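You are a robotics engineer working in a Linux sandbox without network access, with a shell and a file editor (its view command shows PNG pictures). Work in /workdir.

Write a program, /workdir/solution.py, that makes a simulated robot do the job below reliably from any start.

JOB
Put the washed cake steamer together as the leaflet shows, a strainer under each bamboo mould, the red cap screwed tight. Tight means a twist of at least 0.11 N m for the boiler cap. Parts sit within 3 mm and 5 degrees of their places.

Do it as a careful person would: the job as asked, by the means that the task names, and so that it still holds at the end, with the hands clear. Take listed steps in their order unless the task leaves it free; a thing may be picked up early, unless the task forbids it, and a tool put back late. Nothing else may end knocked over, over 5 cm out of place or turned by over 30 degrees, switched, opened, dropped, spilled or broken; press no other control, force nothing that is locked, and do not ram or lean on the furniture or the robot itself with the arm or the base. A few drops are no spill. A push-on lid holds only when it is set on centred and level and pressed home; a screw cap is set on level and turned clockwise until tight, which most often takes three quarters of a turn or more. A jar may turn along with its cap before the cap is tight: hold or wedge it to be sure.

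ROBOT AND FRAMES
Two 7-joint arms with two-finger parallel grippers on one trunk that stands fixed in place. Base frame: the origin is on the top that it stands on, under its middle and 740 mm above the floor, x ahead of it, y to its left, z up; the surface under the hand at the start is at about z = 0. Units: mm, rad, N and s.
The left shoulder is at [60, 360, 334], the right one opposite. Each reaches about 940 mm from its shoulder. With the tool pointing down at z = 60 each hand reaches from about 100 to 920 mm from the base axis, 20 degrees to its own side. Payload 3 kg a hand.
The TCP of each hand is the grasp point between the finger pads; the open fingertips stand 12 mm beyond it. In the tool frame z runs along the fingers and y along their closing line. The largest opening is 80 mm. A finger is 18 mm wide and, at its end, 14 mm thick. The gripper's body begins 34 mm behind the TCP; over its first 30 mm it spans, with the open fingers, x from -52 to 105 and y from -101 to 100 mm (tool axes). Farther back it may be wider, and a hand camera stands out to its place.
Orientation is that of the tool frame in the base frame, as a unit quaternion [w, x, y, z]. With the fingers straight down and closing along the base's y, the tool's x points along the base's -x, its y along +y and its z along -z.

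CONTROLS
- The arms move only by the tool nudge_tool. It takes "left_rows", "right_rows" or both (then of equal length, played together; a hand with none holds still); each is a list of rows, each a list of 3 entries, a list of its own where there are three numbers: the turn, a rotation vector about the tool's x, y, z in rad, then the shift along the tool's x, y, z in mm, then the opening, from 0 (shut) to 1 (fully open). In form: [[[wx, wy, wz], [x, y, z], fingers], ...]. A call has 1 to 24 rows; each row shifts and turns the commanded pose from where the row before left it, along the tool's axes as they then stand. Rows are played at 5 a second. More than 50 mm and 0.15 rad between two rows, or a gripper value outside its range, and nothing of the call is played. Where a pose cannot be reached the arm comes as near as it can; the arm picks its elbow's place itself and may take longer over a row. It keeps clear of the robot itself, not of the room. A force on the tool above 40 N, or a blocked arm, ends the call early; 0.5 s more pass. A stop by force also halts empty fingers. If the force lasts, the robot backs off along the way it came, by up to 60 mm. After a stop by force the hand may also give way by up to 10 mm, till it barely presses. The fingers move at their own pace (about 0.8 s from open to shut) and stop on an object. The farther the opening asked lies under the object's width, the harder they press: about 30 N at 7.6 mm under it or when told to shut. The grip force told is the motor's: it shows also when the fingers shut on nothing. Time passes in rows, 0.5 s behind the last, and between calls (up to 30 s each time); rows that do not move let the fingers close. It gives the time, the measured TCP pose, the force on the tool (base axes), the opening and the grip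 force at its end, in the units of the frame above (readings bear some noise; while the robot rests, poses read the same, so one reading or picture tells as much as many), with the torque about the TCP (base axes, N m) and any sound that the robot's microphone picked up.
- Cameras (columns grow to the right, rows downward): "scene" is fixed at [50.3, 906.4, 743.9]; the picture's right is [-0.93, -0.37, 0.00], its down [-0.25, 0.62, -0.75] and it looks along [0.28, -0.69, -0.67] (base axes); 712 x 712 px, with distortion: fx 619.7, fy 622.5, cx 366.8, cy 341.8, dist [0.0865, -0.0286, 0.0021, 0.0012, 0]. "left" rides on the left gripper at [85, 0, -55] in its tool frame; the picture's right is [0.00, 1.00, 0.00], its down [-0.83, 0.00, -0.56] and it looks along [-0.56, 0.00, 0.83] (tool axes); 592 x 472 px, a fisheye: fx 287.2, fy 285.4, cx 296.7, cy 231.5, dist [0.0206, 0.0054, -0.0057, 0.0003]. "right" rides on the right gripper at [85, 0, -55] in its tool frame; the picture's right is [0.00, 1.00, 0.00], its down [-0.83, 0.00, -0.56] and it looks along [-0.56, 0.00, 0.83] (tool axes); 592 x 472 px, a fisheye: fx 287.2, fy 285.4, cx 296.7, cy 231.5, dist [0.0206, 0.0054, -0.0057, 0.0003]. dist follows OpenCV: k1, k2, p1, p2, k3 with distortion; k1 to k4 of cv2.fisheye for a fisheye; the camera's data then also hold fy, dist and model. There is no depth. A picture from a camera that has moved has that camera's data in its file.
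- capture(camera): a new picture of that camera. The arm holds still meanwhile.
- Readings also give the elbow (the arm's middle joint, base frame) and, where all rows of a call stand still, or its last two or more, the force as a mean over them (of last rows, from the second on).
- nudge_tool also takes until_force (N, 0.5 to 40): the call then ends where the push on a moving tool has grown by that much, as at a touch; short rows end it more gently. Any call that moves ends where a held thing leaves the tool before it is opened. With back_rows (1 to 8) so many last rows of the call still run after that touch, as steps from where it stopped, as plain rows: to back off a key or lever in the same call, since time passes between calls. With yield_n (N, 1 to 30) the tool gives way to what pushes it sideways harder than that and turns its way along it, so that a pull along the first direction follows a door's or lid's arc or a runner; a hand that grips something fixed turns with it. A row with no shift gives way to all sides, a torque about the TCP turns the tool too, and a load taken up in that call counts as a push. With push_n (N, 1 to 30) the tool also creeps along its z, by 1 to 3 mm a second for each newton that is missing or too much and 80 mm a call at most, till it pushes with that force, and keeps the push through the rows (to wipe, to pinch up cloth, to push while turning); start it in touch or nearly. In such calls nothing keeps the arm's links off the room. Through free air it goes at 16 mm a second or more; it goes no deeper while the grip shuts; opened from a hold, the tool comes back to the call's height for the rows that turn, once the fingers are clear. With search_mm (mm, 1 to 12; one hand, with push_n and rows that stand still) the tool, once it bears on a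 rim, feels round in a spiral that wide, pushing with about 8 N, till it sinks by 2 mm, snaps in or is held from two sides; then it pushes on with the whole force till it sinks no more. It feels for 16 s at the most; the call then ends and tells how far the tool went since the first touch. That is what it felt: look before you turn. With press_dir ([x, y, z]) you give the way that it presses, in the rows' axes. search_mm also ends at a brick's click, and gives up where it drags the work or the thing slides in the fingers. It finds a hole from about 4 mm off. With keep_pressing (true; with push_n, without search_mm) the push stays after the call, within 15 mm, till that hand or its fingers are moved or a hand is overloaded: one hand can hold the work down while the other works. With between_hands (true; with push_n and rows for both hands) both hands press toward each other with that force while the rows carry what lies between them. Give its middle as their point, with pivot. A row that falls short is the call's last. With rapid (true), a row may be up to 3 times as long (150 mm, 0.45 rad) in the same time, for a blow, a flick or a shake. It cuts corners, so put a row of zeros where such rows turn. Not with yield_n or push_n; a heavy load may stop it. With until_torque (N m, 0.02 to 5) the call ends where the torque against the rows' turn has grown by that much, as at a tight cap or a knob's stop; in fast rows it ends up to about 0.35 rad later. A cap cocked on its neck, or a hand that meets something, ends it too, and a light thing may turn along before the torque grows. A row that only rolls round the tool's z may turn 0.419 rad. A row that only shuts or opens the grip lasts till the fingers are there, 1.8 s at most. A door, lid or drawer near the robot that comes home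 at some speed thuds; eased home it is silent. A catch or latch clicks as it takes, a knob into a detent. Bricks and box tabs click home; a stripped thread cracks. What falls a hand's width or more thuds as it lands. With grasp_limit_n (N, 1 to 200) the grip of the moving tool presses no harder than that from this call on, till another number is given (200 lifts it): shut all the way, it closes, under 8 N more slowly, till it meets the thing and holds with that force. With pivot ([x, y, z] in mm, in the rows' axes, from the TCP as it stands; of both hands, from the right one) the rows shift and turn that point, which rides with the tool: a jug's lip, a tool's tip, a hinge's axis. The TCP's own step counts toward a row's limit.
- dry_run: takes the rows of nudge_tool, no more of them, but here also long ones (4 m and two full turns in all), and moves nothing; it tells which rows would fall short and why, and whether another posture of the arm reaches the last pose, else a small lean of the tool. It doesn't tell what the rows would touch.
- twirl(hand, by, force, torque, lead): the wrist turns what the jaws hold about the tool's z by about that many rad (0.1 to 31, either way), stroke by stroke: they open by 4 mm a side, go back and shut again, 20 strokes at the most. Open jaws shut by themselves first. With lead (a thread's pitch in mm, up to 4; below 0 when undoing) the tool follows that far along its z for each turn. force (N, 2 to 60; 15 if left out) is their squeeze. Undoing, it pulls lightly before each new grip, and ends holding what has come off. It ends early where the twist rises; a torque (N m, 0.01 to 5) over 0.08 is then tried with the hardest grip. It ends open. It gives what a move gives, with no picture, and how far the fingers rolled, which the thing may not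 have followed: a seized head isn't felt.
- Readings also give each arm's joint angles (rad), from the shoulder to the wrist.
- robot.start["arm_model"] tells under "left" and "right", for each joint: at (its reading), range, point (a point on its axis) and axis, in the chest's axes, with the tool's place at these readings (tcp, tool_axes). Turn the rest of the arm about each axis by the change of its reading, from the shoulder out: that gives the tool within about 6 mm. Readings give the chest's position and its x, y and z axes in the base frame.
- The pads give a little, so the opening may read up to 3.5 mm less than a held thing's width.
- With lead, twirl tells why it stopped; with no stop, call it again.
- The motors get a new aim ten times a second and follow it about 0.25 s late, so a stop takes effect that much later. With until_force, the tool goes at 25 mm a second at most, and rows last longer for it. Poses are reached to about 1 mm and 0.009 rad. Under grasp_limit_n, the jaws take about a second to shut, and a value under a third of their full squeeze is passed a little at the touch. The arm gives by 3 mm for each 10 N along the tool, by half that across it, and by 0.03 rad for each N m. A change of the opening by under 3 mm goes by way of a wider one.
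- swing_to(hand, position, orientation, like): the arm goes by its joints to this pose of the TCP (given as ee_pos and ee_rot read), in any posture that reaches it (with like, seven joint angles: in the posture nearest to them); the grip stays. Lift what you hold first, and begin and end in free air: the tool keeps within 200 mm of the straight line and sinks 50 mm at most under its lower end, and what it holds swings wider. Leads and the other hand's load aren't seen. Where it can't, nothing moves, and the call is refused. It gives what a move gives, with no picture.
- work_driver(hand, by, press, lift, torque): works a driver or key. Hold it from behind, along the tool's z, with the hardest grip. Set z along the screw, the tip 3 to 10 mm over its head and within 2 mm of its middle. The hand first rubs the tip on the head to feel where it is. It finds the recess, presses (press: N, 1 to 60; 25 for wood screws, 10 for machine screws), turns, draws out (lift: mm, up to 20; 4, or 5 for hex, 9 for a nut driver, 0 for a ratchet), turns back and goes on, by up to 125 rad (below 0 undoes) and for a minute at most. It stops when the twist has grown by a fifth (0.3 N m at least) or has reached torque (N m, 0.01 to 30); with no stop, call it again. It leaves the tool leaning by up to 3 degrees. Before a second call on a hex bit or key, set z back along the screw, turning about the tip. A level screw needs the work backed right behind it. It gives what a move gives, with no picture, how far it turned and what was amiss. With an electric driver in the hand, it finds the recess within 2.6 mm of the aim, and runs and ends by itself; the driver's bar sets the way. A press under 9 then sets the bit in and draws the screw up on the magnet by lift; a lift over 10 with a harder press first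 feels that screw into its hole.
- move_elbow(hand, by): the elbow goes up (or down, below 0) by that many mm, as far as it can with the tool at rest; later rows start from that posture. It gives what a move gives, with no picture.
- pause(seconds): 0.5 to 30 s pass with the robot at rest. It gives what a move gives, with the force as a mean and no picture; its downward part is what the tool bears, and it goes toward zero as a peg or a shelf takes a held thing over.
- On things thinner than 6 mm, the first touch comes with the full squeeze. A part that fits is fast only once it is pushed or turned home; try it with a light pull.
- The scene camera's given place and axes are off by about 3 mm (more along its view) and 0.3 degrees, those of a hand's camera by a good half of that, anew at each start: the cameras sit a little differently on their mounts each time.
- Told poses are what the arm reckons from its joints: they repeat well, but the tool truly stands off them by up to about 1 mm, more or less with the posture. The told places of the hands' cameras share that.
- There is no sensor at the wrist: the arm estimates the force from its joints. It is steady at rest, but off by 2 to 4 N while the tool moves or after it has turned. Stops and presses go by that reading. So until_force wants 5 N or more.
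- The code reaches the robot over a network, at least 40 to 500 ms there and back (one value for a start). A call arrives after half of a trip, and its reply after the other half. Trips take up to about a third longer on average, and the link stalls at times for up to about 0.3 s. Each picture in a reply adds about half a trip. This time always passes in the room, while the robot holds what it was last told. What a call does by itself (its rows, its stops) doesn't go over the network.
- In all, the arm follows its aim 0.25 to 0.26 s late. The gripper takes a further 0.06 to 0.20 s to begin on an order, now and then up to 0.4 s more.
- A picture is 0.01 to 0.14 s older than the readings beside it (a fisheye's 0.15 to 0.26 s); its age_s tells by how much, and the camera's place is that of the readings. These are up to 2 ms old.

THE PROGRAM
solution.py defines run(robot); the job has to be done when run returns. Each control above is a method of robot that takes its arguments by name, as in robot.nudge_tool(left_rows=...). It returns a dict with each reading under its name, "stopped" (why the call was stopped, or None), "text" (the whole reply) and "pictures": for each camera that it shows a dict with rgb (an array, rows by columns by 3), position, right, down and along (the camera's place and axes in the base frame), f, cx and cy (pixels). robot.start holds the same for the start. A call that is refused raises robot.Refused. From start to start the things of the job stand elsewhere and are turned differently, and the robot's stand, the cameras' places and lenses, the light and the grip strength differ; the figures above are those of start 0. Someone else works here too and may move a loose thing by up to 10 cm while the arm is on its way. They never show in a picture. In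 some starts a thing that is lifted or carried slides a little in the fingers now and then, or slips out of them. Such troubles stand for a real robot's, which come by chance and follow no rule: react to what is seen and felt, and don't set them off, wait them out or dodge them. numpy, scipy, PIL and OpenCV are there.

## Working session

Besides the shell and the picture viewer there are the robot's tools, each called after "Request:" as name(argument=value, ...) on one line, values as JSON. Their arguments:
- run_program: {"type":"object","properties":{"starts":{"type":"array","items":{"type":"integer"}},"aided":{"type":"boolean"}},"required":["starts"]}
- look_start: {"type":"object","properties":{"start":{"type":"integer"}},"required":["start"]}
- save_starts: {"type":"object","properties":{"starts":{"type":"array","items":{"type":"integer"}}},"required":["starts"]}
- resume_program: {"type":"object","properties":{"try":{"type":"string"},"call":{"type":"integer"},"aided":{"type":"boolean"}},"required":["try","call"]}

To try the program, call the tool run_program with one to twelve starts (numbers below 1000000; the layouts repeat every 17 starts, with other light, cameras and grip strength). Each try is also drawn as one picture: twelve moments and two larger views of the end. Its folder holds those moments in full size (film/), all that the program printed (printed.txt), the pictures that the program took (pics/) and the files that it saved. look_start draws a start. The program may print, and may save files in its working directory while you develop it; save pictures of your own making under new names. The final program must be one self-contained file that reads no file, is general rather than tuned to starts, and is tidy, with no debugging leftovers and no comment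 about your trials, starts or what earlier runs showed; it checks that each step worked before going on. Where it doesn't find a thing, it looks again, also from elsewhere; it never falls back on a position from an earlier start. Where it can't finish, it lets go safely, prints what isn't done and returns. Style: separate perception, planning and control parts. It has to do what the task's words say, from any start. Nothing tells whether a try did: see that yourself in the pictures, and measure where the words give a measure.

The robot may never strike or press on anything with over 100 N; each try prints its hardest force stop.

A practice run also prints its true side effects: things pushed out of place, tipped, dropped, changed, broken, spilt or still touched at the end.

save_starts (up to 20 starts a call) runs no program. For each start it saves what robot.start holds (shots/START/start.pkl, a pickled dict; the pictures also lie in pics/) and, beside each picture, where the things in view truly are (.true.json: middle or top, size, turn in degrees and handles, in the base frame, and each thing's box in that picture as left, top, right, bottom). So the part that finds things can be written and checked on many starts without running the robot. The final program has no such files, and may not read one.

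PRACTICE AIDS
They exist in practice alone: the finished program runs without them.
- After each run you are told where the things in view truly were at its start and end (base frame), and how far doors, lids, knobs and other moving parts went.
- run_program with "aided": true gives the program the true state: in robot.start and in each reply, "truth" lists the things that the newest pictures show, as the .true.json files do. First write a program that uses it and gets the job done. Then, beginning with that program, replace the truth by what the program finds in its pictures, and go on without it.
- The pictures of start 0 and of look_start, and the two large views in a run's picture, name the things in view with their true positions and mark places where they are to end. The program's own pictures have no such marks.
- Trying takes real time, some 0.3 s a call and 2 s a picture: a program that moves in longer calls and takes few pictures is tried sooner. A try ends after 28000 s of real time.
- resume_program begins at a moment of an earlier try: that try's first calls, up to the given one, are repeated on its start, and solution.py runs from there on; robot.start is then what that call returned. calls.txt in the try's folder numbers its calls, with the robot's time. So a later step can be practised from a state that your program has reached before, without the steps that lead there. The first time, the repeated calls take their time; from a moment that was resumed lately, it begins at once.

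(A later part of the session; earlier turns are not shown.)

```bash
cd /workdir && cat src/10_view.py src/12_shapes.py src/14_fit.py
```

```text
# ======================================================================================
# Perception: pictures
# ======================================================================================

EDGE, SPOT, RED, TAN = range(4)     # what a point of a shape looks like in a picture


def band(value, low, high, softness=0.16):
    return np.clip(np.minimum(value - low, high - value) / softness + 0.5, 0, 1)


def sample(image, pixels, interpolation=cv2.INTER_LINEAR):
    """An image's values at a table of pixel positions."""
    return cv2.remap(image, np.ascontiguousarray(pixels, np.float32), None, interpolation, borderMode=cv2.BORDER_REPLICATE)


class Image:
    """Colours, and the edges, spots and tints in them."""

    def __init__(self, rgb):
        self.rgb = rgb
        self.logs = np.log(cv2.GaussianBlur(rgb, (0, 0), 0.7) + 12)

    @cached_property
    def edges(self):
        """Per pixel the squared colour slope, and its share by direction as the cosine and sine of twice the angle."""
        gx, gy = (cv2.Scharr(self.logs, cv2.CV_32F, dx, 1 - dx, scale=1 / 32) for dx in (1, 0))
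        return np.dstack([(gx * gx + gy * gy).sum(2), (gx * gx - gy * gy).sum(2), (2 * gx * gy).sum(2)])

    @cached_property
    def directions(self):
        """The edges' directions, of like strength for faint and for stark ones."""
        edges = cv2.GaussianBlur(self.edges, (0, 0), 0.7)
        return edges[..., 1:] / (edges[..., :1] + 4 * np.median(edges[..., 0]) + 3e-4)

    @cached_property
    def spots(self):
        grey = self.logs.mean(2)
        return cv2.GaussianBlur(grey, (0, 0), 2.8) - cv2.GaussianBlur(grey, (0, 0), 0.9)

    @cached_property
    def tints(self):
        """How well each pixel passes for a dark spot, for the cap's red, for bamboo or brass and for the walls' green."""
        warm, yellow = self.logs[..., 0] - self.logs[..., 1], self.logs[..., 1] - self.logs[..., 2]
        return np.dstack([self.spots / (np.abs(self.spots) + 0.04), band(warm - 0.6 * yellow, 0.3, 9),
                          band(warm, -0.12, 0.62) * band(yellow - 0.4 * warm, 0.24, 9),
                          band(warm, -9, -0.2) * band(yellow + 0.5 * warm, 0.35, 9)]).astype(np.float32)


@dataclass
class Camera:
    """How a camera differs from what is told of it."""
    error: np.ndarray = field(default_factory=lambda: np.zeros(3))      # of its place, in the tool frame
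    gain: np.ndarray = field(default_factory=lambda: np.ones(3))        # takes out its colour cast


class View(Image):
    """A picture with its camera model. With a hand camera go its tool's pose, the fingers' width and their load's solids."""

    def __init__(self, picture, camera=Camera(), tool=np.eye(4), width=None, load=()):
        super().__init__((picture["rgb"] * camera.gain).astype(np.float32))
        self.tool, self.width, self.load = tool, width, load
        self.position = np.array(picture["position"], float) + tool[:3, :3] @ camera.error
        u, _, v = np.linalg.svd(np.array([picture["right"], picture["down"], picture["along"]], float))
        self.axes = u @ v
        self.focal = np.array([picture["f"], picture.get("fy", picture["f"])], float)
        self.middle = np.array([picture["cx"], picture["cy"]]) - 0.5
        self.dist, self.fisheye = list(picture["dist"]), picture["model"] == "fisheye"

    def project(self, points):
        x, y, z = np.moveaxis((points - self.position) @ self.axes.T, -1, 0)
        if self.fisheye:
            r = np.hypot(x, y) + 1e-9
            angle = np.minimum(np.arctan2(r, z), 1.5)
            scale = angle * np.polyval(self.dist[::-1] + [1], angle * angle) / r
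            return np.stack([x * scale, y * scale], -1) * self.focal + self.middle
        x, y = (np.clip(v / np.maximum(z, 1), -1, 1) for v in (x, y))
        (k1, k2, p1, p2, k3), rr = self.dist, x * x + y * y
        scale = np.polyval([k3, k2, k1, 1], rr) + 2 * (p1 * y + p2 * x)
        return np.stack([x * scale + p2 * rr, y * scale + p1 * rr], -1) * self.focal + self.middle

    def normals(self, points, tangents):
        """The picture's directions across edges."""
        return unit(self.project(points + 0.2 * tangents) - self.project(points - 0.2 * tangents))[..., ::-1] * [1, -1]

    @cached_property
    def open_pixels(self):
        """The pixels that show the room, and not the gripper or the lens's dark surround."""
        rows, columns = np.indices(self.rgb.shape[:2])
        mask = np.zeros(rows.shape, np.uint8)
        mask[3:-3, 3:-3] = 1
        if self.width is not None:
            mask[np.hypot(columns - self.middle[0], rows - self.middle[1]) > 1.06 * self.focal[0]] = 0
            around = ring(1, 0, 12)[:, :3]
            for *centre, radius in hand_balls(self.width):
                if centre[0] < 20 and centre[2] > -50:
                    rim = carry(self.tool, centre + radius * around @ aligned(centre - HAND_CAMERA).T)
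                    cv2.fillConvexPoly(mask, np.int32(np.round(self.project(rim))), 0)
            mask[np.maximum.accumulate((mask == 0) & (rows > self.middle[1] + 0.52 * self.focal[1]))] = 0
        return mask

    def sees(self, points, hiders=()):
        """Whether the points are in the picture and none of the solids stands before them."""
        pixels = np.round(self.project(points)).astype(int)
        height, width = self.open_pixels.shape
        seen = self.open_pixels[np.clip(pixels[:, 1], 0, height - 1), np.clip(pixels[:, 0], 0, width - 1)] > 0
        for solid in (*hiders, *self.load):
            if seen.any():
                seen[seen] = ~solid.blocks(points[seen], self.position)
        return seen

    def agreement(self, pixels, normals, looks):
        """How well a table of pixel positions, one column per point of a shape, shows these points: -1 to 1."""
        field, tints = sample(self.directions, pixels), sample(self.tints, pixels)
        edges = field[..., 0] * (normals[:, 0] ** 2 - normals[:, 1] ** 2) + field[..., 1] * 2 * normals[:, 0] * normals[:, 1]
        return np.choose(looks, [edges, tints[..., 0], tints[..., 1], tints[..., 2]])

    def nearest_marks(self, pixels, normals, looks, reach):
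        """For each edge or spot the way along its normal to the likeliest one in the picture, and that one's weight."""
        steps = np.arange(-reach - 1, reach + 1.01, 0.5)
        across = pixels[:, None] + steps[:, None] * normals[:, None]
        edges = sample(self.edges, across, cv2.INTER_CUBIC)
        facing = edges[..., 1] * (normals[:, :1] ** 2 - normals[:, 1:] ** 2) + edges[..., 2] * 2 * normals[:, :1] * normals[:, 1:]
        profile = np.where(looks[:, None] == EDGE, np.sqrt(np.maximum(facing, 0)) / 0.03,
                           sample(self.spots, across, cv2.INTER_CUBIC) / 0.04)
        before, here, after = profile[:, :-2], profile[:, 1:-1], profile[:, 2:]
        offsets = steps[1:-1] + 0.25 * (after - before) / np.maximum(2 * here - before - after, 1e-6)
        strength = np.where((here > before) & (here >= after) & (here > 0), here ** 2 / (1 + here ** 2), 0)
        weights = strength / (1 + (2 * offsets / reach) ** 2) ** 2
        best = np.arange(len(pixels)), weights.argmax(1)
        return np.where(weights[best] > 0, offsets[best], 0), weights[best]


# ======================================================================================
# Perception: shapes. Each gives, for an eye in the thing's frame, rows of a point, its tangent and its look.
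# ======================================================================================

def marks(points, tangents=(1, 0, 0), look=EDGE):
    points = np.reshape(points, (-1, 3))
    return np.column_stack([points, np.broadcast_to(tangents, points.shape), np.full(len(points), look)])


def ring(radius, z, count=32, look=EDGE):
    angles = np.arange(count) * 2 * np.pi / count
    c, s = np.cos(angles), np.sin(angles)
    return marks(np.column_stack([radius * c, radius * s, np.full(count, z)]), np.column_stack([-s, c, 0 * c]), look)


def line(start, end, spacing):
    start, end = np.array(start, float), np.array(end, float)
    count = int(np.linalg.norm(end - start) / spacing) + 1
    return marks(start + (np.arange(count)[:, None] + 0.5) / count * (end - start), unit(end - start))


def rectangle(half, z, spacing):
    corners = [(half[0] * a, half[1] * b, z) for a, b in ((1, 1), (-1, 1), (-1, -1), (1, -1), (1, 1))]
    return np.vstack([line(a, b, spacing) for a, b in zip(corners, corners[1:])])


def near_side(rows, eye):
    return rows[((eye[:2] - rows[:, :2]) * unit(rows[:, :2])).sum(1) > 0.1 * np.linalg.norm(eye[:2])]


def turned(eye, profile, count=32):
    """The edges of a round body, from its radii and heights, bottom to top."""
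    profile = np.array([(0, profile[0][1]), *profile, (0, profile[-1][1])], float)
    normals = unit(np.diff(profile, axis=0))[:, ::-1] * [1, -1]
    parts = []
    for (radius, z), faces in zip(profile[1:], zip(normals, normals[1:])):
        rows = ring(radius, z, count)
        to_eye = np.column_stack([unit(rows[:, :2]) @ eye[:2] - radius, np.full(count, eye[2] - z)])
        parts.append(rows[(to_eye @ np.transpose(faces)).max(1) > 0])
    for low, high, (outward, upward) in zip(profile[1:-2], profile[2:], normals[1:]):
        facing = (low[0] - upward / outward * (eye[2] - low[1])) / (np.hypot(*eye[:2]) + 1e-9)
        if high[1] - low[1] > 5 and abs(facing) < 0.75 and np.hypot(*eye[:2]) > 0.25 * abs(eye[2] - high[1]):
            for angle in np.arctan2(eye[1], eye[0]) + np.arccos(facing) * np.array([1, -1]):
                parts.append(line(*((r * np.cos(angle), r * np.sin(angle), z) for r, z in (low, high)), 4))
    return np.vstack(parts)


def placed(shape, eye, at):
    """A shape that stands at some point of a larger one."""
    return shape(eye - at) + np.append(at, np.zeros(4))


def cap_shape(eye):
    top = eye[2] > CAP.height / 2
    return np.vstack([turned(eye, [(18.1, 0), (18.1, 16.4), (17, CAP.height)]),
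                      ring(12 if top else 16.5, CAP.height * top, 16, RED), near_side(ring(18.1, CAP.height / 2, 16, RED), eye)])


def mould_shape(eye):
    end = MOULD.height * (eye[2] > MOULD.height / 2)
    parts = [turned(eye, [(MOULD.radius, 0), (MOULD.radius, MOULD.height)])]
    parts += [near_side(ring(MOULD.radius, z, 12, TAN), eye) for z in (10, 28, 47, 65)]
    if abs(eye[2] - MOULD.height / 2) > MOULD.height / 2 + 0.15 * np.hypot(*eye[:2]):
        parts += [ring(17.9, end), ring(20.2, end, 16, TAN)]
    return np.vstack(parts)


def strainer_shape(eye):
    parts = [turned(eye, [(STRAINER.radius, 0), (STRAINER.radius, 16.8), (14, STRAINER.height)])]
    if (eye[2] - STRAINER.height) / (eye @ eye) > 1 / 330 or 0.2 < (eye[2] - STRAINER.height) / np.linalg.norm(eye) and eye @ eye < 120 ** 2:
        holes = np.vstack([ring(radius, STRAINER.height, count) for radius, count in ((0, 1), (5.5, 6), (10.5, 12))])
        parts += [marks(holes[:, :3], tangent, SPOT) for tangent in (unit(eye * [1, 1, 0]), unit(np.cross(UP, eye)))]
    return np.vstack(parts)


def nozzle_shape(eye):
    top = NOZZLES[0, 2]
    return np.vstack([turned(eye, [(NOZZLE_RADIUS, NOZZLE_FOOT), (NOZZLE_RADIUS, top - 3.5), (9, top)], 20),
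                      ring(2.7, top, 12), ring(6, top, 10, TAN), near_side(ring(24.5, NOZZLE_FOOT, 24), eye)])


def bare_plate_shape(eye):
    return np.vstack([rectangle(PLATE_HALF, PLATE_FACE, 8), turned(eye, [(13.7, 24), (13.7, 40.8), (11.5, PLATE.height)], 20)])


def plate_shape(eye):
    return np.vstack([bare_plate_shape(eye)] + [placed(nozzle_shape, eye, nozzle * [1, 1, 0]) for nozzle in NOZZLES])


def neck_shape(eye):
    return np.vstack([turned(eye, [(NECK_RADIUS, BOILER_RIM + 1), (NECK_RADIUS, NECK[2])]), ring(NECK_BORE, NECK[2]),
                      ring((NECK_RADIUS + NECK_BORE) / 2, NECK[2], 12, TAN)])


def boiler_shape(eye):
    return np.vstack([rectangle(BOILER_HALF, BOILER_RIM, 7),
                      line((DECK_EDGE, -BOILER_HALF[1], BOILER_RIM), (DECK_EDGE, BOILER_HALF[1], BOILER_RIM), 5)])


def open_boiler_shape(eye):
    return np.vstack([boiler_shape(eye), placed(neck_shape, eye, NECK * [1, 1, 0])])


def tray_shape(eye):
    return rectangle(TRAY_HALF - 1, TRAY_RIM - 2, 10)


def leaflet_shape(eye):
    sheet = rectangle((LEAFLET_LENGTH / 2, LEAFLET_HALF_WIDTH), 0, 10)
    frame = pose([1, 0, 2], turn([0, LEAFLET_LEAN - np.pi / 2, 0])) @ pose([LEAFLET_LENGTH / 2, 0, 0])
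    return marks(carry(frame, sheet[:, :3]), sheet[:, 3:6] @ frame[:3, :3].T)


def pads_shape(eye):
    """The edges of the wide open fingers' pads, in the tool frame."""
    corners = np.array([(8.8, 41.5, 9.8), (8.8, 49.2, 9.8), (8.8, 49.2, -4.3), (-9.9, 49.2, -4.3), (-9.9, 40.9, -4.3), (-9.9, 40.9, 2)])
    edges = [*zip(corners, corners[1:]), np.array([(8.8, 54.4, 9), (8.8, 54.4, -3)])]
    return np.vstack([line(a * [1, side, 1], b * [1, side, 1], 1)[1:-1] for a, b in edges for side in (1, -1)])


SHAPES = {CAP: cap_shape, PLATE: plate_shape, STRAINER: strainer_shape, MOULD: mould_shape}


# ======================================================================================
# Perception: fitting shapes to pictures
# ======================================================================================

@dataclass
class Match:
    pose: np.ndarray
    edges: float = 0.0      # how well the pictures show its edges, 0 to 1
    colours: float = 0.0    # and its spots and colours, if it has any
    in_view: float = 0.0    # the share of it that the best view could show

    @property
    def score(self):
        return (0.6 * self.edges + 0.4 * self.colours) * min(1.0, 0.6 + self.in_view)


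def spread(shift, rise=0.5, tilt=0.0, spin=0.0):
    """How far a pose may lie off along and about a frame's axes."""
    return np.maximum([*np.ones(2) * shift, rise, *np.ones(2) * tilt, spin], 1e-5)


def jolted(start, frame, steps):
    """The pose after each of some small shifts and turns along a frame's axes."""
    jolts = np.tile(np.eye(4), (len(steps), 1, 1))
    jolts[:, :3, :3], jolts[:, :3, 3] = turn(steps[:, 3:]), steps[:, :3]
    return frame @ jolts @ invert(frame) @ start


class Outline:
    """What one view could show of a shape at about some pose."""

    def __init__(self, view, shape, at, hiders):
        rows = shape(carry(invert(at), view.position)[0])
        seen = view.sees(carry(at, rows[:, :3]), hiders)
        self.view, self.in_view = view, seen.mean()
        self.points, self.looks = rows[seen, :3], rows[seen, 6].astype(int)
        self.normals = view.normals(carry(at, self.points), rows[seen, 3:6] @ at[:3, :3].T)

    def pixels(self, poses):
        return self.view.project(carry(poses, self.points))

    def agreement(self, poses):
        return self.view.agreement(self.pixels(poses), self.normals, self.looks)


def outlines(views, shape, at, hiders):
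    return [outline for outline in (Outline(view, shape, at, hiders) for view in views) if len(outline.looks) > 5]


def search(views, shape, start, play, frame, hiders, tries):
    """The jolt of a pose, up to twice the play, at which the pictures agree best with a shape; and its misfit."""
    rng, seen = np.random.default_rng(0), outlines(views, shape, start, hiders)
    steps = np.vstack([np.zeros(6), rng.uniform(-2, 2, (tries, 6)) * play])
    if not seen:
        return steps[0], 0.0
    for scatter in (0.3, 0.12, 0.05):
        poses = jolted(start, frame, steps)
        misfit = 0.005 * ((steps / play) ** 2).sum(1) - np.hstack([outline.agreement(poses) for outline in seen]).mean(1)
        best = steps[np.argsort(misfit)[:8]]
        steps = np.vstack([best, np.repeat(best, 25, 0) + rng.normal(0, scatter, (200, 6)) * play])
    return steps[0], misfit.min()


def refine(views, shape, start, play, frame, hiders, step):
    """Moves a shape from that jolt on till its edges and spots lie on those in the pictures."""
    units = np.array([1, 1, 1, 0.01, 0.01, 0.01]) * 0.05
    for reach in (4, 3, 2.5, 2, 1.5, 1.5):
        poses = jolted(start, frame, step + np.vstack([np.zeros(6), np.diag(units)]))
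        normal, pull = np.diag(play ** -2.0), -step / play ** 2
        for outline in outlines(views, shape, poses[0], hiders):
            pixels = outline.pixels(poses)
            offsets, weights = outline.view.nearest_marks(pixels[0], outline.normals, outline.looks, reach)
            slopes = ((pixels[1:] - pixels[0]) * outline.normals).sum(2) / units[:, None]
            weighted = slopes * weights * np.choose(outline.looks, [1, 4, 0, 0])
            normal, pull = normal + weighted @ slopes.T, pull + weighted @ offsets
        step = step + np.linalg.solve(normal, pull)
    return jolted(start, frame, step[None])[0]


def judge(views, shape, at, hiders=()):
    seen = outlines(views, shape, at, hiders)
    if not seen:
        return Match(at)
    agreement = np.hstack([outline.agreement(at[None])[0] for outline in seen])
    is_edge = np.hstack([outline.looks for outline in seen]) == EDGE
    edges, colours = (agreement[part].sum() / (part.sum() + 1) for part in (is_edge, ~is_edge))
    return Match(at, edges, colours if (~is_edge).sum() > 5 else edges, max(outline.in_view for outline in seen))


def fit(views, shape, starts, play, hiders=(), frame=None, tries=600):
    """The best match near any of some poses. The play goes along the frame's axes, or else along the base's."""
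    frames = [pose(start[:3, 3]) if frame is None else frame for start in starts]
    steps = [search(views, shape, start, play, axes, hiders, tries) for start, axes in zip(starts, frames)]
    best = np.argsort([misfit for _, misfit in steps])[:3]
    poses = [refine(views, shape, starts[k], play, frames[k], hiders, steps[k][0]) for k in best]
    return max((judge(views, shape, at, hiders) for at in poses), key=lambda match: match.score, default=Match(pose()))
```

```bash
cd /workdir && cat src/15_map.py src/16_sight.py dev/log.py
```

```text
# ======================================================================================
# Perception: searching the table
# ======================================================================================

class TopView:
    """What some views show of level planes over a part of the table: x along the columns, y along the rows."""

    CELL, MARGIN = 2.0, 150

    def __init__(self, views, low, high):
        self.views, self.layers = views, {}
        self.grid = np.dstack(np.meshgrid(*(np.arange(a, b, self.CELL) for a, b in zip(low, high))))

    def layer(self, z):
        """The edges' directions and the tints, from the views that see each cell best, with an empty margin."""
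        if z not in self.layers:
            points = np.dstack([self.grid, np.full(self.grid.shape[:2], z)])
            total, weights = 0.0, 0.0
            for view in self.views:
                pixels = view.project(points)
                weight = cv2.erode(sample(view.open_pixels, pixels, cv2.INTER_NEAREST), np.ones((3, 3)))
                weight = (weight * (unit(view.position - points)[..., 2] ** 3 * 350 / abs(view.position[2] - z)) ** 2)[..., None]
                total = total + weight * np.dstack([Image(sample(view.rgb, pixels)).directions, sample(view.tints, pixels)])
                weights = weights + weight
            layer = np.moveaxis(total / (weights + 0.01), 2, 0)
            self.layers[z] = np.pad(layer, ((0, 0), (self.MARGIN,) * 2, (self.MARGIN,) * 2)).astype(np.float32, order="C")
        return self.layers[z]

    def agreement(self, shape, at):
        """For each cell how well the views show the level parts of a shape that has been shifted there."""
        rows = shape(carry(invert(at), 2000 * UP)[0])
        points, tangents, looks = carry(at, rows[:, :3]), rows[:, 3:6] @ at[:3, :3].T, rows[:, 6].astype(int)
        cells, levels = np.round(points[:, :2] / self.CELL).astype(int), 6 * np.round(points[:, 2] / 6)
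        height, width = self.grid.shape[:2]
        total, count = np.zeros((height, width), np.float32), 0
        for z in np.unique(levels):
            chosen = np.flatnonzero((levels == z) & (looks != SPOT) & (np.abs(tangents[:, 2]) < 0.1))
            if len(chosen) < 0.08 * len(rows):
                continue
            for (column, row), (x, y, _), look in zip(cells[chosen] + self.MARGIN, tangents[chosen], looks[chosen]):
                seen = self.layer(z)[:, row:row + height, column:column + width]
                total += float(y * y - x * x) * seen[0] - float(2 * x * y) * seen[1] if look == EDGE else seen[1 + look]
            count += len(chosen)
        return total / max(count, 1)

    def proposals(self, shape, poses, count, apart):
        """The likeliest places for a shape in any of some poses over the origin, as poses."""
        best, which = np.full(self.grid.shape[:2], -1.0), np.zeros(self.grid.shape[:2], int)
        for number, at in enumerate(poses):
            score = self.agreement(shape, at)
            which[score > best] = number
            best = np.maximum(best, score)
        rows, columns = np.nonzero((best == ndimage.maximum_filter(best, int(2 * apart / self.CELL) + 1)) & (best > 0.1))
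        order = np.argsort(-best[rows, columns])[:count]
        return [shifted(poses[which[cell]], np.append(self.grid[cell], 0)) for cell in zip(rows[order], columns[order])]

    def wall(self, direction):
        """The frame of the green wall that bounds the table in a direction along x or y; None if none is seen."""
        green = self.layer(0)[-1, self.MARGIN:-self.MARGIN, self.MARGIN:-self.MARGIN]
        distances = self.grid @ direction
        profile = np.percentile(green, 85, axis=abs(direction[1]))
        distances = distances[0] if direction[0] else distances[:, 0]
        inside = distances[(ndimage.minimum_filter(profile, 15) > 0.5) & (distances > 400)]
        if not len(inside):
            return None
        return pose(np.append(direction * (inside.min() - 7 * self.CELL), 0), turn_z(np.arctan2(direction[1], direction[0])))


# ======================================================================================
# Perception: keeping the scene up to date
# ======================================================================================

TABLE = np.array([(-90.0, -860.0), (880.0, 720.0)])     # the corners of what is surveyed
FOUND, STILL_THERE = 0.52, 0.4      # the scores of a thing that is new, and of one where it is expected


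@dataclass
class Shot:
    """A hand camera's picture, with the state of the hand."""
    side: str
    picture: dict
    tool: np.ndarray
    width: float
    load: list


def spins(degrees, at=np.eye(4)):
    return [pose(rotation=turn_z(angle)) @ at for angle in np.radians(degrees)]


def stances(kind, fallen):
    """Poses in which a thing can rest on the origin."""
    if kind is PLATE:
        return [spins(range(0, 180, 4))]
    if not fallen:
        return [[pose()]]
    lying = spins(range(0, 180 if kind is MOULD else 360, 10), pose([-kind.height / 2, 0, kind.radius], turn([0, np.pi / 2, 0])))
    return [[pose()], lying] + [[pose(kind.height * UP, turn([0, np.pi, 0]))]] * (kind is not MOULD)


def nearest_views(views, point, count=2):
    return sorted((view for view in views if view.sees(point[None])[0]),
                  key=lambda view: np.linalg.norm(view.position - point))[:count]


def fit_thing(views, kind, starts, play, hiders=(), frame=None):
    """Fits a thing. A round one keeps the spin of the first start, whichever way its holes are turned."""
    turns = spins(range(0, 60, 10) if kind is STRAINER else [0])
    play = np.append(play[:5], max(play[5], 0.05)) if kind is STRAINER else play
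    match = fit(views, SHAPES[kind], [start @ spin for start in starts for spin in turns], play, hiders, frame)
    if kind is not PLATE:
        match.pose = pose(match.pose[:3, 3], starts[0][:3, :3] @ aligned(match.pose[:3, 2] @ starts[0][:3, :3]))
    return match


class Sight:
    def __init__(self, scene):
        self.scene = scene
        self.cameras = {side: Camera() for side in OTHER}

    def view(self, shot):
        return View(shot.picture, self.cameras[shot.side], shot.tool, shot.width, shot.load)

    def calibrate(self, side, shots):
        """Learns a hand camera's true place from the wide open fingers, and its colour cast from all that is pale."""
        views = [View(shot.picture) for shot in shots]
        for view, shot in zip(views, shots):
            view.position, view.axes = carry(invert(shot.tool), view.position)[0], view.axes @ shot.tool[:3, :3]
        pads = fit(views, pads_shape, [pose()], spread(1.6, 1.6), tries=2000)
        logs = np.vstack([view.logs[::4, ::4].reshape(-1, 3) for view in views])
        casts = logs - logs.mean(1, keepdims=True)
        pale = (np.linalg.norm(casts, axis=1) < 0.25) & (logs.mean(1) > 4.6) & (logs.max(1) < 5.5)
        self.cameras[side] = Camera(-pads.pose[:3, 3] * (pads.score > FOUND), np.exp(-np.median(casts[pale], 0)))

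    def hiders(self, *without):
        """The solids that may stand before what is looked at."""
        scene = self.scene
        feet = [Solid(pose(shoulder * [1, 1, 0]), 68, 0, shoulder[2]) for shoulder in scene.shoulders]
        boiler = [] if scene.boiler is None else [Solid(scene.boiler, BOILER_HALF - 4, 0, BOILER_RIM - 4)]
        return feet + boiler + scene.fixtures() + scene.thing_solids(*without)

    # ---- the furniture

    def survey(self, views, overview):
        """Finds the walls, the boiler, the leaflet and the trays. Tells whether it has."""
        scene, top = self.scene, TopView(views, *TABLE)
        walls = [top.wall(np.array(direction)) for direction in ((0, -1), (1, 0))]
        scene.walls = [guess if wall is None else wall for wall, guess in zip(walls, scene.walls)]
        scene.boiler = scene.leaflet = None
        boiler = fit(views, open_boiler_shape, top.proposals(boiler_shape, spins(range(0, 360, 4)), 3, 10), spread(2, spin=0.02))
        if boiler.score < FOUND:
            return False
        scene.boiler = pose(boiler.pose[:3, 3] * [1, 1, 0], boiler.pose[:3, :3])
        ahead = TopView(views, (boiler.pose[0, 3] + 160, TABLE[0, 1]), TABLE[1])
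        starts = [shifted(start, (0, aside, 0)) for aside in (0, -150, 150)
                  for start in ahead.proposals(leaflet_shape, spins(range(-21, 22, 3)), 6, 30)]
        leaflet = fit([*views, overview], leaflet_shape, starts, spread((4, 40), spin=0.02), self.hiders(), tries=2000)
        if leaflet.score < 0.62:
            return False
        scene.leaflet = leaflet.pose
        trays = [fit(views, tray_shape, [start], spread(2, spin=0.02), self.hiders())
                 for start in top.proposals(tray_shape, spins(range(-90, 90, 3)), 4, 100)]
        trays = [tray for tray in trays if not scene.on_boiler(tray.pose[:3, 3]) and tray.score > FOUND]
        scene.trays = [pose(tray.pose[:3, 3] * [1, 1, 0], tray.pose[:3, :3]) for tray in trays[:2]]
        return len(trays) >= 2

    def locate_boiler(self, views):
        """Measures the boiler near its last place, or else wherever it is now. Tells whether it has."""
        scene = self.scene
        hiders = scene.thing_solids()
        match = fit(views, boiler_shape, [scene.boiler], spread(2.5, 0.7, spin=0.015), hiders, tries=2000)
        if match.score < FOUND:
            top = TopView(views, scene.boiler[:2, 3] - 300, scene.boiler[:2, 3] + 300)
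            starts = top.proposals(boiler_shape, spins(range(-40, 41, 4), pose(rotation=scene.boiler[:3, :3])), 3, 10)
            match = fit(views, boiler_shape, starts, spread(2, spin=0.02))
        if match.score > FOUND:
            scene.move_boiler(pose(match.pose[:3, 3] * [1, 1, 0], match.pose[:3, :3]))
        return match.score > FOUND

    # ---- the loose things

    def take_stock(self, views, low, high):
        """Enters what stands between two corners and is not yet known. One too many of a kind has been moved."""
        scene, top = self.scene, TopView(views, low, high)
        for kind in COUNTS:
            if not scene.missing(kind) and not scene.loose(kind):
                continue
            matches = [match for poses in stances(kind, scene.missing(kind) and scene.disturbed)
                       for match in self.strangers(views, top, kind, poses)]
            for match in sorted(matches, key=lambda match: -match.score):
                thing = Thing(kind, match.pose)
                if self.is_vacant(thing) and (scene.missing(kind) or self.forget_absent(views, thing)):
                    scene.things.append(thing)

    def strangers(self, views, top, kind, poses):
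        """Good matches for a kind of thing, in one of some stances, at vacant places."""
        scene, hiders = self.scene, self.hiders()
        for level in (2, BOILER_RIM + 2)[:1 + scene.disturbed]:
            for start in top.proposals(SHAPES[kind], [shifted(at, level * UP) for at in poses], 2 if kind is PLATE else 30, 12):
                ground = scene.ground(start[:3, 3])
                thing = Thing(kind, shifted(start, (ground - level) * UP))
                if abs(ground - level) < 10 and self.is_vacant(thing):
                    play = spread(2, 1, 0.015 + 0.05 * (lean(start) > 1), 0.05)
                    match = fit_thing(nearest_views(views, thing.middle), kind, [thing.pose], play, hiders)
                    if match.score > FOUND and match.in_view > 0.55:
                        yield match

    def is_vacant(self, thing):
        """Whether nothing that is known stands in a thing's place."""
        solids = self.hiders() + self.scene.boiler_solids()
        return min(solid.distance(thing.middle[None])[0] for solid in solids) > min(thing.kind.radius - 3, thing.kind.height / 2 - 4)

    def forget_absent(self, views, newcomer):
        """Forgets the nearest loose thing like a newcomer that the views do not show at its place. Tells whether there was one."""
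        for thing in sorted(self.scene.loose(newcomer.kind), key=lambda thing: np.linalg.norm(thing.middle - newcomer.middle)):
            if np.linalg.norm(thing.middle - newcomer.middle) < 220 and not self.locate(nearest_views(views, thing.middle), thing):
                self.scene.things.remove(thing)
                return True
        return False

    def locate(self, views, thing, play=None):
        """Measures a thing near its last place. Tells whether it is still there."""
        if play is None:
            tilt = 0.02 if thing.kind is PLATE or lean(thing.pose) > 0.05 else 0.004
            play = spread(2.2, 0.8, tilt, 0.03 * (thing.kind is PLATE or lean(thing.pose) > 1))
        match = fit_thing(views, thing.kind, [thing.pose], play, self.hiders(thing))
        if match.score > STILL_THERE:
            thing.pose = match.pose
        return match.score > STILL_THERE

    def in_hand(self, view, kind, grasp):
        """The tool's pose in the frame of the thing that it holds, which may have slid down in the fingers."""
        at = view.tool @ invert(grasp)
        across = view.tool[:3, 1]
        ahead = unit(np.cross(across, at[:3, 2]))
        frame = pose(view.tool[:3, 3], np.column_stack([ahead, across, np.cross(ahead, across)]))
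        view.load, spin = [], 0.03 * (kind is PLATE)
        kept = fit_thing([view], kind, [at], spread((1, 0.5), 0.8, (0.008, 0.012), spin), frame=frame)
        slides = [shifted(at, -way * UP) for way in np.arange(2, min(kind.height, 32), 6)]
        slid = fit_thing([view], kind, slides, spread((2.5, 0.5), 2, (0.015, 0.07), 4 * spin), frame=frame)
        match = slid if slid.score > kept.score + 0.04 else kept
        at = match.pose if match.score > STILL_THERE else at
        view.load = solids_of(Thing(kind, at))
        return invert(at) @ view.tool

    def locate_seat(self, views, kind, guess, support):
        """The seat for a kind of thing, measured on the neck, nozzle or strainer that it goes over; None if that is not there."""
        hiders = self.scene.thing_solids(support)
        if kind is MOULD:
            match, rise = fit_thing(views, STRAINER, [guess], spread(2.5, 0.7, 0.01), hiders), 0
        else:
            shape, rise = (neck_shape, CAP_SEAT[2]) if kind is CAP else (nozzle_shape, NOZZLE_FOOT)
            match = fit(views, shape, [shifted(guess, -rise * UP)], spread(3, 0.7), hiders, tries=2000)
        return pose(match.pose[:3, 3] + rise * UP, guess[:3, :3]) if match.score > STILL_THERE else None


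# ---------------------------------------------------------------- development only
import pickle, time, traceback, sys, builtins
LOG = []; TRACE = []
_KINDS = {"boiler cap": CAP, "nozzle plate": PLATE, "steam strainer": STRAINER, "bamboo mould": MOULD}
def trace(*a): TRACE.append(" ".join(map(str, a)))
def print(*a): trace(">>>", *a); builtins.print("#%d" % Spy.n, *a)
def _brief(reply, side):
    if side + "_ee_pos" not in reply: return reply["text"][:200] if "pictures" not in reply or not reply["pictures"] else ""
    extra = [l for l in reply["text"].split("\n") if not l.startswith(("chest", "left_", "right_", "time", "right joints", "left joints"))]
    return "%s w%.1f F%s %s" % (reply[side + "_ee_pos"], reply[side + "_width"], reply[side + "_wrist_force"], " | ".join(extra)[:330])
class Spy:
    n = 0; truth = None
    def __init__(self, robot):
        self._r, self.start, self.Refused = robot, robot.start, robot.Refused
        self._keep("start", {}, robot.start)
    def _keep(self, name, kw, reply):
        r = dict(reply); tag = [f.name for f in traceback.extract_stack()[:-2] if f.filename == __file__ and not f.name.startswith(("_", "<"))][-7:]
        r["pictures"] = {c: dict(p, rgb=cv2.imencode(".png", p["rgb"])[1]) for c, p in reply.get("pictures", {}).items()}
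        LOG.append((Spy.n, name, kw, r, tag))
    def __getattr__(self, name):
        def call(**kw):
            side = kw.get("hand") or kw.get("camera") or ("left" if "left_rows" in kw else "right")
            try: reply = getattr(self._r, name)(**kw)
            except self.Refused as e:
                trace("  #- %s REFUSED %s %s" % (name, e, kw)); raise
            Spy.n += 1
            self._keep(name, kw, reply)
            if "truth" in reply and name == "capture": Spy.truth = reply["truth"]
            note = ""
            if name == "swing_to": note = "dq%.3f" % np.abs(np.array(reply[side + "_joint angles"]) - kw["like"]).max()
            if name == "nudge_tool": note = "%d rows %s" % (len(kw[side + "_rows"]), {k: v for k, v in kw.items() if "rows" not in k} or "")
            trace("  #%d t%.0f %s %s %s %s %s" % (Spy.n, reply.get("time", 0), "/".join(LOG[-1][4][-4:-1]), name[:5], side[0], note, _brief(reply, side)))
            return reply
        return call
def _vs(kind, at):
    if not Spy.truth: return ""
    mid = Thing(kind, at).middle
    T = [t for t in Spy.truth if _KINDS.get(t["name"]) is kind]
    if not T: return "no truth"
    t = min(T, key=lambda t: np.linalg.norm(mid - t["centre"]))
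    return "err %s (true tilt %s)" % (mid - t["centre"], t["tilt"])
_fit_thing, _fit = fit_thing, fit
def fit_thing(views, kind, starts, play, hiders=(), frame=None):
    m = _fit_thing(views, kind, starts, play, hiders, frame); who = traceback.extract_stack()[-2].name
    if who != "strangers" or m.score > 0.42:
        trace("      %s %s %s lean %.1f moved %s e%.2f c%.2f v%.2f s%.2f %s" % (who, kind.name, m.pose[:3, 3], np.degrees(lean(m.pose)), (m.pose - starts[0])[:3, 3], m.edges, m.colours, m.in_view, m.score, _vs(kind, m.pose)))
    return m
def fit(views, shape, starts, *a, **k):
    m = _fit(views, shape, starts, *a, **k); who = traceback.extract_stack()[-2].name
    if who != "fit_thing" and len(starts):
        trace("      %s %s %s yaw %.1f moved %s e%.2f c%.2f v%.2f s%.2f" % (who, shape.__name__, m.pose[:3, 3], np.degrees(heading(m.pose)), (m.pose - starts[0])[:3, 3], m.edges, m.colours, m.in_view, m.score))
    return m
_misfit = misfit
def misfit(thing, seat):
    trace("      SITS", thing.kind.name, (thing.pose - seat)[:3, 3], "lean %.1f" % np.degrees(lean(thing.pose))); return _misfit(thing, seat)
_run = run
def run(robot):
    np.set_printoptions(precision=1, suppress=True, linewidth=200)
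    try: _run(Spy(robot))
    except Exception: traceback.print_exc(file=sys.stdout)
    finally:
        pickle.dump(LOG, open("log.pkl", "wb")); open("trace.txt", "w").write("\n".join(TRACE) + "\n")
        builtins.print("cpu %.0f s" % time.process_time())
```

```bash
cd /workdir && cat src/20_arm.py && sed -n 1,230p src/25_plan.py
```

```text
# ======================================================================================
# Planning: the arms
# ======================================================================================

class Arm:
    """Kinematics and bulk of one arm. Joint angles are in the arm's own convention, see from_reading."""

    LINKS = ((0, 0, 0), (0, 0, -1), (0, 316, 1), (82.5, 0, 1), (-82.5, 384, -1), (0, 0, 1), (88, 0, 1))
    TOOL_LENGTH = 207.0
    CONVENTION = {"left": ((-1, 1, -1, -1, -1, -1, -1), -1), "right": ((1, 1, 1, -1, 1, -1, 1), 1)}
    # link, x, y, z, radius; link 0 is the fixed foot
    BALLS = np.array([
        (0, 0, 0, -310, 74), (0, 0, 0, -240, 62), (0, -50, 38, -300, 62), (0, -50, -38, -300, 62),
        (0, -105, 38, -295, 60), (0, -105, -38, -295, 60),
        (1, 0, 0, -190, 60), (1, 0, -10, -140, 60), (1, 0, -45, -80, 58), (1, 0, -70, 0, 58), (1, 0, -25, 0, 60),
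        (2, 0, 0, 25, 60), (2, 0, 0, 70, 58), (2, 0, -80, 45, 58), (2, 0, -135, 10, 60), (2, 0, -185, 0, 60),
        (3, 0, 0, -100, 60), (3, 20, 15, -55, 56), (3, 82, 60, 0, 54), (3, 82, 20, 0, 54),
        (4, 0, 0, 20, 54), (4, 0, 0, 60, 54), (4, -55, 55, 25, 54), (4, -82, 100, 0, 58),
        (5, 0, 0, -225, 58), (5, 0, 35, -185, 48), (5, 0, 68, -140, 36), (5, 0, 82, -100, 34), (5, 0, 86, -60, 34),
        (5, 0, 78, 0, 50), (5, 0, 35, 0, 50),
        (6, 0, 0, 5, 50), (6, 45, 5, 5, 48), (6, 88, 35, 0, 48), (6, 88, -10, 0, 48),
        (7, 0, 0, 75, 46), (7, 35, 35, 82, 28), (7, 52, 52, 84, 20)], float)

    def __init__(self, side, model, chest):
        sign, mirror = self.CONVENTION[side]
        self.side = side
        self.sign = np.array(sign, float)
        self.zero = np.array([0, 0, 0, 0, 0, np.pi, mirror * np.pi / 4])
        self.shoulder = np.array(model["point"][0], float) + chest
        self.tool = pose([0, 0, self.TOOL_LENGTH], turn_z(mirror * 0.75 * np.pi))
        self.low, self.high = np.sort(self.from_reading(np.array(model["range"]).T), axis=0)
        self.high[5] = np.pi        # a loaded arm does not swing through the stretched wrist
        self.link, self.radii = self.BALLS[:, 0].astype(int), self.BALLS[:, 4]
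        sideways = np.isin(self.link, (2, 4, 6))[:, None]
        self.centres = self.BALLS[:, 1:4] * np.where(sideways, [1, 1, mirror], [1, mirror, 1])

    def from_reading(self, angles):
        return self.sign * np.asarray(angles, float) + self.zero

    def to_reading(self, q):
        return (q - self.zero) * self.sign

    def step(self, index, angle):
        offset, length, twist = self.LINKS[index]
        c, s, flat = np.cos(angle), np.sin(angle), 1 - abs(twist)
        T = np.zeros(np.shape(angle) + (4, 4))
        T[..., 0, 0], T[..., 0, 1], T[..., 0, 3] = c, -s, offset
        T[..., 1, 0], T[..., 1, 1], T[..., 1, 2], T[..., 1, 3] = s * flat, c * flat, -twist, -twist * length
        T[..., 2, 0], T[..., 2, 1], T[..., 2, 2], T[..., 2, 3] = s * twist, c * twist, flat, flat * length
        T[..., 3, 3] = 1
        return T

    def frames(self, q):
        """The foot, the seven links and the tool, for any array of postures."""
        q = np.asarray(q, float)
        chain = [np.broadcast_to(pose(self.shoulder), q.shape[:-1] + (4, 4))]
        for index in range(7):
            chain.append(chain[-1] @ self.step(index, q[..., index]))
        return np.stack(chain + [chain[-1] @ self.tool], axis=-3)

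    def tool_pose(self, q):
        return self.frames(q)[..., 8, :, :]

    def ball_centres(self, frames):
        at = frames[..., self.link, :3, :]
        return np.einsum("...ij,...j->...i", at[..., :3], self.centres) + at[..., 3]

    def slack(self, q):
        """Angle from each posture to its nearest joint limit."""
        return np.minimum(q - self.low, self.high - q).min(-1)

    def postures(self, targets, samples):
        """All postures that reach each of some tool poses, with the last joint sampled: target numbers, postures."""
        number = np.repeat(np.arange(len(targets)), samples)
        q7 = np.tile(np.linspace(self.low[6], self.high[6], samples), len(targets))
        wrist = targets[number] @ invert(self.tool) @ invert(self.step(6, q7))
        to_shoulder = np.einsum("nji,nj->ni", wrist[:, :3, :3], self.shoulder - wrist[:, :3, 3])
        offset, upper, lower = self.LINKS[3][0], self.LINKS[2][1], self.LINKS[4][1]
        a, b = np.hypot(offset, upper), np.hypot(offset, lower)
        with np.errstate(invalid="ignore"):
            inner = np.arccos((a * a + b * b - (to_shoulder ** 2).sum(1)) / (2 * a * b))
            q4 = inner + np.arctan2(upper, offset) + np.arctan2(lower, offset) - 2 * np.pi
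            across = offset - offset * np.cos(q4) - upper * np.sin(q4)
            along = offset * np.sin(q4) - upper * np.cos(q4) - lower
            first = np.arcsin(to_shoulder[:, 2] / across)
        found = []
        for q5 in (first, wrap(np.pi - first)):
            q6 = np.arctan2(along, across * np.cos(q5)) - np.arctan2(to_shoulder[:, 1], to_shoulder[:, 0])
            q6 = wrap(q6 - 1.87) + 1.87
            R = (wrist @ invert(self.step(3, q4) @ self.step(4, q5) @ self.step(5, q6)))[:, :3, :3]
            for flip in (1, -1):
                q1 = np.arctan2(flip * R[:, 1, 2], flip * R[:, 0, 2])
                q2 = flip * np.arccos(np.clip(R[:, 2, 2], -1, 1))
                q3 = np.arctan2(flip * R[:, 2, 1], -flip * R[:, 2, 0])
                found.append(np.stack([q1, q2, q3, q4, q5, q6, q7], 1))
        found = np.concatenate(found)
        valid = self.slack(np.nan_to_num(found, nan=np.inf)) > 0
        return np.tile(number, 4)[valid], found[valid]

    def track(self, q, targets):
        """Postures along a list of tool poses, with the least joint motion; and how far they fall short (mm)."""
        path, short = [], 0.0
        for target in targets:
            for _ in range(3):
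                frames = self.frames(q)
                axes, points, tool = frames[..., 1:8, :3, 2], frames[..., 1:8, :3, 3], frames[..., 8, :, :]
                J = np.concatenate([np.cross(axes, tool[..., None, :3, 3] - points), 300 * axes], -1)
                spin = 0.5 * np.cross(tool[..., :3, :3], target[..., :3, :3], axis=-2).sum(-1)
                error = np.concatenate([target[..., :3, 3] - tool[..., :3, 3], 300 * spin], -1)
                gain = np.linalg.solve(np.swapaxes(J, -1, -2) @ J + 25 * np.eye(6), error[..., None])
                q = np.clip(q + (J @ gain)[..., 0], self.low, self.high)
            short = np.maximum(short, np.linalg.norm(error, axis=-1))
            path.append(q)
        return np.stack(path, -2), short



# ======================================================================================
# Planning: free space and ways through it
# ======================================================================================

def solids_in(scene, without=None):
    """Everything that the arms must not touch. Till the table has been surveyed, all that could stand on it."""
    solids = scene.fixtures()
    if scene.boiler is None or scene.leaflet is None:
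        return solids + [Solid(pose(), (330, 900), 0, 125, (470, 0)), Solid(pose(), (130, 900), 0, 275, (700, 0))]
    for tray, side in itertools.product(scene.trays, (-1, 1)):
        solids += [Solid(tray, (3, TRAY_HALF[1]), 0, TRAY_RIM, (side * (TRAY_HALF[0] - 3), 0)),
                   Solid(tray, (TRAY_HALF[0], 3), 0, TRAY_RIM, (0, side * (TRAY_HALF[1] - 3)))]
    return solids + scene.boiler_solids() + scene.thing_solids(without)


def load_balls(kind, grasp):
    """Balls that cover a held thing, in the tool frame; grasp is the tool's pose in the thing's frame."""
    if kind is PLATE:
        centres, radius = list(itertools.product(np.linspace(-88, 88, 7), np.linspace(-69, 69, 6), [12])), 19
    else:
        count = int(np.ceil(kind.height / 25))
        centres, radius = [(0, 0, (k + 0.5) * kind.height / count) for k in range(count)], kind.radius + 2
    return np.column_stack([carry(invert(grasp), centres), np.full(len(centres), radius)])


def bulk(arm, q):
    """Balls that cover a whole arm, in the base frame."""
    frames = arm.frames(q)
    hand = np.array([(0, -62, -62, 56), (0, 62, -62, 56), (0, 0, -62, 58), (85, 0, -68, 35), (0, -35, -5, 35),
                     (0, 35, -5, 35)], float)
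    return np.vstack([np.column_stack([arm.ball_centres(frames), arm.radii]),
                      np.column_stack([carry(frames[8], hand[:, :3]), hand[:, 3]])])


@dataclass(frozen=True)
class Margins:
    arm: float       # what the links, the gripper's body and the fingers or the load keep from things
    body: float
    finger: float
    floor: float     # the height that they all keep
    robot: float     # what they keep from the robot beyond what its own control demands


TRAVEL = Margins(18, 20, 18, 85, 11)
HOVER = Margins(16, 14, 12, 0, 0)
WORK = Margins(14, 4.5, 2, -20, 0)
SEATING = Margins(14, 4.5, -15, -20, 0)     # over a seat the fingers are free by design, and close to its face


class Space:
    """The room that one arm has, with its fingers at some width and perhaps a load, among solids and the other arm.

    A room of zero means that the margins are just kept. The load also stays out of the solids in no_load_in.
    """

    AMPLE = 25.0
    OWN_GAP, OTHER_GAP, FOOT_RADIUS, FOOT_HEIGHT = 21.0, 36.0, 104.0, 165.0    # the control halts an arm at these

    def __init__(self, arm, solids, other, width, margins, load=None, no_load_in=()):
        self.arm, self.solids, self.other, self.margins, self.no_load_in = arm, solids, other, margins, no_load_in
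        self.feet = [Solid(pose(arm.shoulder * [1, side, 0]), self.FOOT_RADIUS, 0, self.FOOT_HEIGHT) for side in (1, -1)]
        hand = hand_balls(width)
        self.tool_balls = hand if load is None else np.vstack([hand, load])
        self.body, self.hand, self.load = slice(len(hand) - FINGER_BALLS), slice(len(hand)), slice(len(hand), None)
        self.tool_reach = self.tool_balls[:, 3] + margins.finger
        self.tool_reach[self.body] += margins.body - margins.finger

    def room_among(self, centres, reach, solids):
        """Least free distance between each set of balls and some solids."""
        points, reaches = centres.reshape(-1, 3), np.tile(reach, len(centres))
        room = np.full(len(points), self.AMPLE)
        watch = reach.max() + self.AMPLE
        low, high = points.min(0) - watch, points.max(0) + watch
        for solid in solids:
            if (solid.centre + solid.extent > low).all() and (solid.centre - solid.extent < high).all():
                near = np.flatnonzero(np.abs(points[:, 2] - solid.centre[2]) < solid.extent[2] + watch)
                near = near[(np.abs(points[near, :2] - solid.centre[:2]) < solid.extent[:2] + watch).all(1)]
                room[near] = np.minimum(room[near], solid.distance(points[near]) - reaches[near])
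        return room.reshape(len(centres), -1).min(1)

    def room_from_other_arm(self, centres, radii):
        points, reach = centres.reshape(-1, 3), radii + self.OTHER_GAP + self.margins.robot
        watch = self.other[:, 3:] + reach.max() + self.AMPLE
        near = self.other[((self.other[:, :3] + watch > points.min(0)) & (self.other[:, :3] - watch < points.max(0))).all(1)]
        if not len(near):
            return self.AMPLE
        return ((cdist(points, near[:, :3]) - near[:, 3]).min(1).reshape(len(centres), -1) - reach).min(1)

    def room_of_tool(self, poses):
        centres, radii = carry(poses, self.tool_balls[:, :3]), self.tool_balls[:, 3]
        room = np.minimum(self.room_among(centres, self.tool_reach, self.solids), self.room_from_other_arm(centres, radii))
        room = np.minimum(room, self.room_among(centres[:, self.hand], radii[self.hand] + self.margins.robot, self.feet))
        room = np.minimum(room, (centres[:, self.body, 2] - self.tool_reach[self.body]).min(1) - TRAY_FLOOR)
        if self.no_load_in:
            room = np.minimum(room, self.room_among(centres[:, self.load], self.tool_reach[self.load], self.no_load_in))
        return np.minimum(room, (centres[..., 2] - radii).min(1) - self.margins.floor)

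    def room_of_arm(self, frames):
        """The room of the links, and that between the far end of the arm and its own near end."""
        arm, margins = self.arm, self.margins
        centres = arm.ball_centres(frames)
        moving, radii = centres[:, arm.link > 1], arm.radii[arm.link > 1]
        room = np.minimum(self.room_among(moving, radii + margins.arm, self.solids), self.room_from_other_arm(moving, radii))
        room = np.minimum(room, self.room_among(moving, radii + margins.robot, self.feet))
        room = np.minimum(room, (moving[..., 2] - radii).min(1) - max(margins.floor, TRAY_RIM + margins.arm))
        tool = self.tool_balls[::2]
        for balls, radii, near_end in ((carry(frames[:, 8], tool[:, :3]), tool[:, 3], (arm.link > 0) & (arm.link <= 4)),
                                       (centres[:, arm.link >= 5], arm.radii[arm.link >= 5], arm.link <= 2)):
            own = centres[:, near_end]
            squares = ((balls ** 2).sum(-1)[:, :, None] + (own ** 2).sum(-1)[:, None]
                       - 2 * balls @ np.swapaxes(own, 1, 2))
            gaps = np.sqrt(np.maximum(squares, 0)) - radii[:, None] - arm.radii[near_end]
            room = np.minimum(room, gaps.min((1, 2)) - self.OWN_GAP - margins.robot)
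        return room

    def room(self, q):
        frames = self.arm.frames(q)
        return np.minimum(self.room_of_tool(frames[:, 8]), self.room_of_arm(frames))


JOINT_WEIGHT = np.array([1.0, 1.0, 0.8, 0.8, 0.5, 0.5, 0.25])


def effort(a, b):
    return np.linalg.norm((a - b) * JOINT_WEIGHT, axis=-1)


def joint_line(a, b):
    return a + np.linspace(0, 1, int(effort(a, b) / 0.02) + 3)[:, None] * (b - a)


def swings_along(arm, a, b):
    """Cuts a joint move into pieces in which the tool keeps near the straight line, as swing_to wants it."""
    tools = arm.tool_pose(joint_line(a, b))
    straight = np.array([tools[0], *between(tools[0], tools[-1], len(tools) - 1)])
    tilts, strays = np.linalg.norm((tools - straight)[:, :3, 2:], axis=1).max(0)
    sinks = straight[:, 2, 3].min() - tools[:, 2, 3].min()
    if strays < 130 and tilts < 0.25 and sinks < 25:
        return [b]
    return swings_along(arm, a, (a + b) / 2) + swings_along(arm, (a + b) / 2, b)


def find_way(space, start, goal, rng, upright=None, most_lean=np.pi):
    """Postures to swing through from start to goal, by a lazily checked road map; None if there is no way.

    upright is the load's axis in the tool frame, which may lean by most_lean at the most.
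    """
    arm = space.arm
    end_rooms = np.minimum(space.room(np.array([start, goal])), 0) - 1

    def free(q):
        needed = np.minimum(0, np.minimum(end_rooms[0] + 100 * effort(q, start), end_rooms[1] + 100 * effort(q, goal)))
        level = True if upright is None else arm.tool_pose(q)[:, 2, :3] @ upright > np.cos(most_lean)
        return (space.room(q) >= needed) & level

    def raised(q):
        return arm.track(q, [shifted(arm.tool_pose(q), rise * UP) for rise in (40, 80, 130, 190, 260)])[0]

    def levelled(q):
        if upright is None:
            return q
        tools = arm.tool_pose(q)
        tools[:, :3, :3] = turn(np.cross(tools[:, :3, :3] @ upright, UP)) @ tools[:, :3, :3]
        return arm.track(q, [tools])[0][:, 0]

    anchors = np.vstack([start, goal, raised(start), raised(goal)])
    for spread in (0.0, 0.2, 0.3, 0.3, 0.45, 0.6, 0.8, 1.2):
        ends = anchors[rng.integers(len(anchors), size=(2, 160))]
        fresh = ends[0] + rng.random((160, 1)) * (ends[1] - ends[0]) + rng.normal(0, spread, (160, 7))
        fresh = np.clip(levelled(np.clip(fresh, arm.low, arm.high)), arm.low + 0.1, arm.high - 0.1)
        nodes = np.vstack([anchors, fresh[free(fresh)][:40 if spread else 0]])
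        cost = effort(nodes[:, None], nodes[None]) + 0.3
        cost[2:][arm.slack(nodes[2:]) < 0.03] = np.inf
        known = {}
        for _ in range(200):
            length, before = dijkstra(cost, indices=0, return_predecessors=True)
            if not np.isfinite(length[1]):
                break
            route = [1]
            while route[0] != 0:
                route.insert(0, before[route[0]])
            for i, j in zip(route, route[1:]):
                if (i, j) not in known:
                    line = joint_line(nodes[i], nodes[j])
                    known[i, j] = free(line[2::6]).all() and free(line).all()
                if not known[i, j]:
                    cost[i, j] = cost[j, i] = np.inf
                    break
            else:
                return [q for i, j in zip(route, route[1:]) for q in swings_along(arm, nodes[i], nodes[j])]
    return None


# ======================================================================================
# Planning: grasps
# ======================================================================================

FINGER_GAP = 6.5
JOINT_SLACK = 0.07
YAWS = np.radians(np.arange(0, 360, 7.5))


def opening_for(kind):
    return 2 * (kind.radius + (2 if kind is PLATE else 1) * FINGER_GAP)


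def awkwardness(arm, q):
    """A cost for postures near joint limits, with a low or flung-out elbow or a twisted shoulder."""
    return (0.12 / np.maximum(arm.slack(q), 0.02) + 0.15 * np.abs(q[..., 2]) + 0.1 * np.abs(q[..., 4])
            + 0.6 * np.maximum(np.abs(q[..., 1]) - 0.9, 0) + 0.5 * np.maximum(np.abs(q[..., 0]) - 1.7, 0))


def tightness(room):
    return 10 / (np.maximum(room, 0) + 2.5)


@dataclass
class Approach:
    """A way to work: swing to the posture at the first pose, go across to the second and straight down to the third."""
    side: str
    posture: np.ndarray
    poses: np.ndarray
    cost: float
    choice: int


def first_free(space, poses, directions, distances):
    """Each pose shifted along its direction by the least of the distances that frees the tool; nan if none does."""
```

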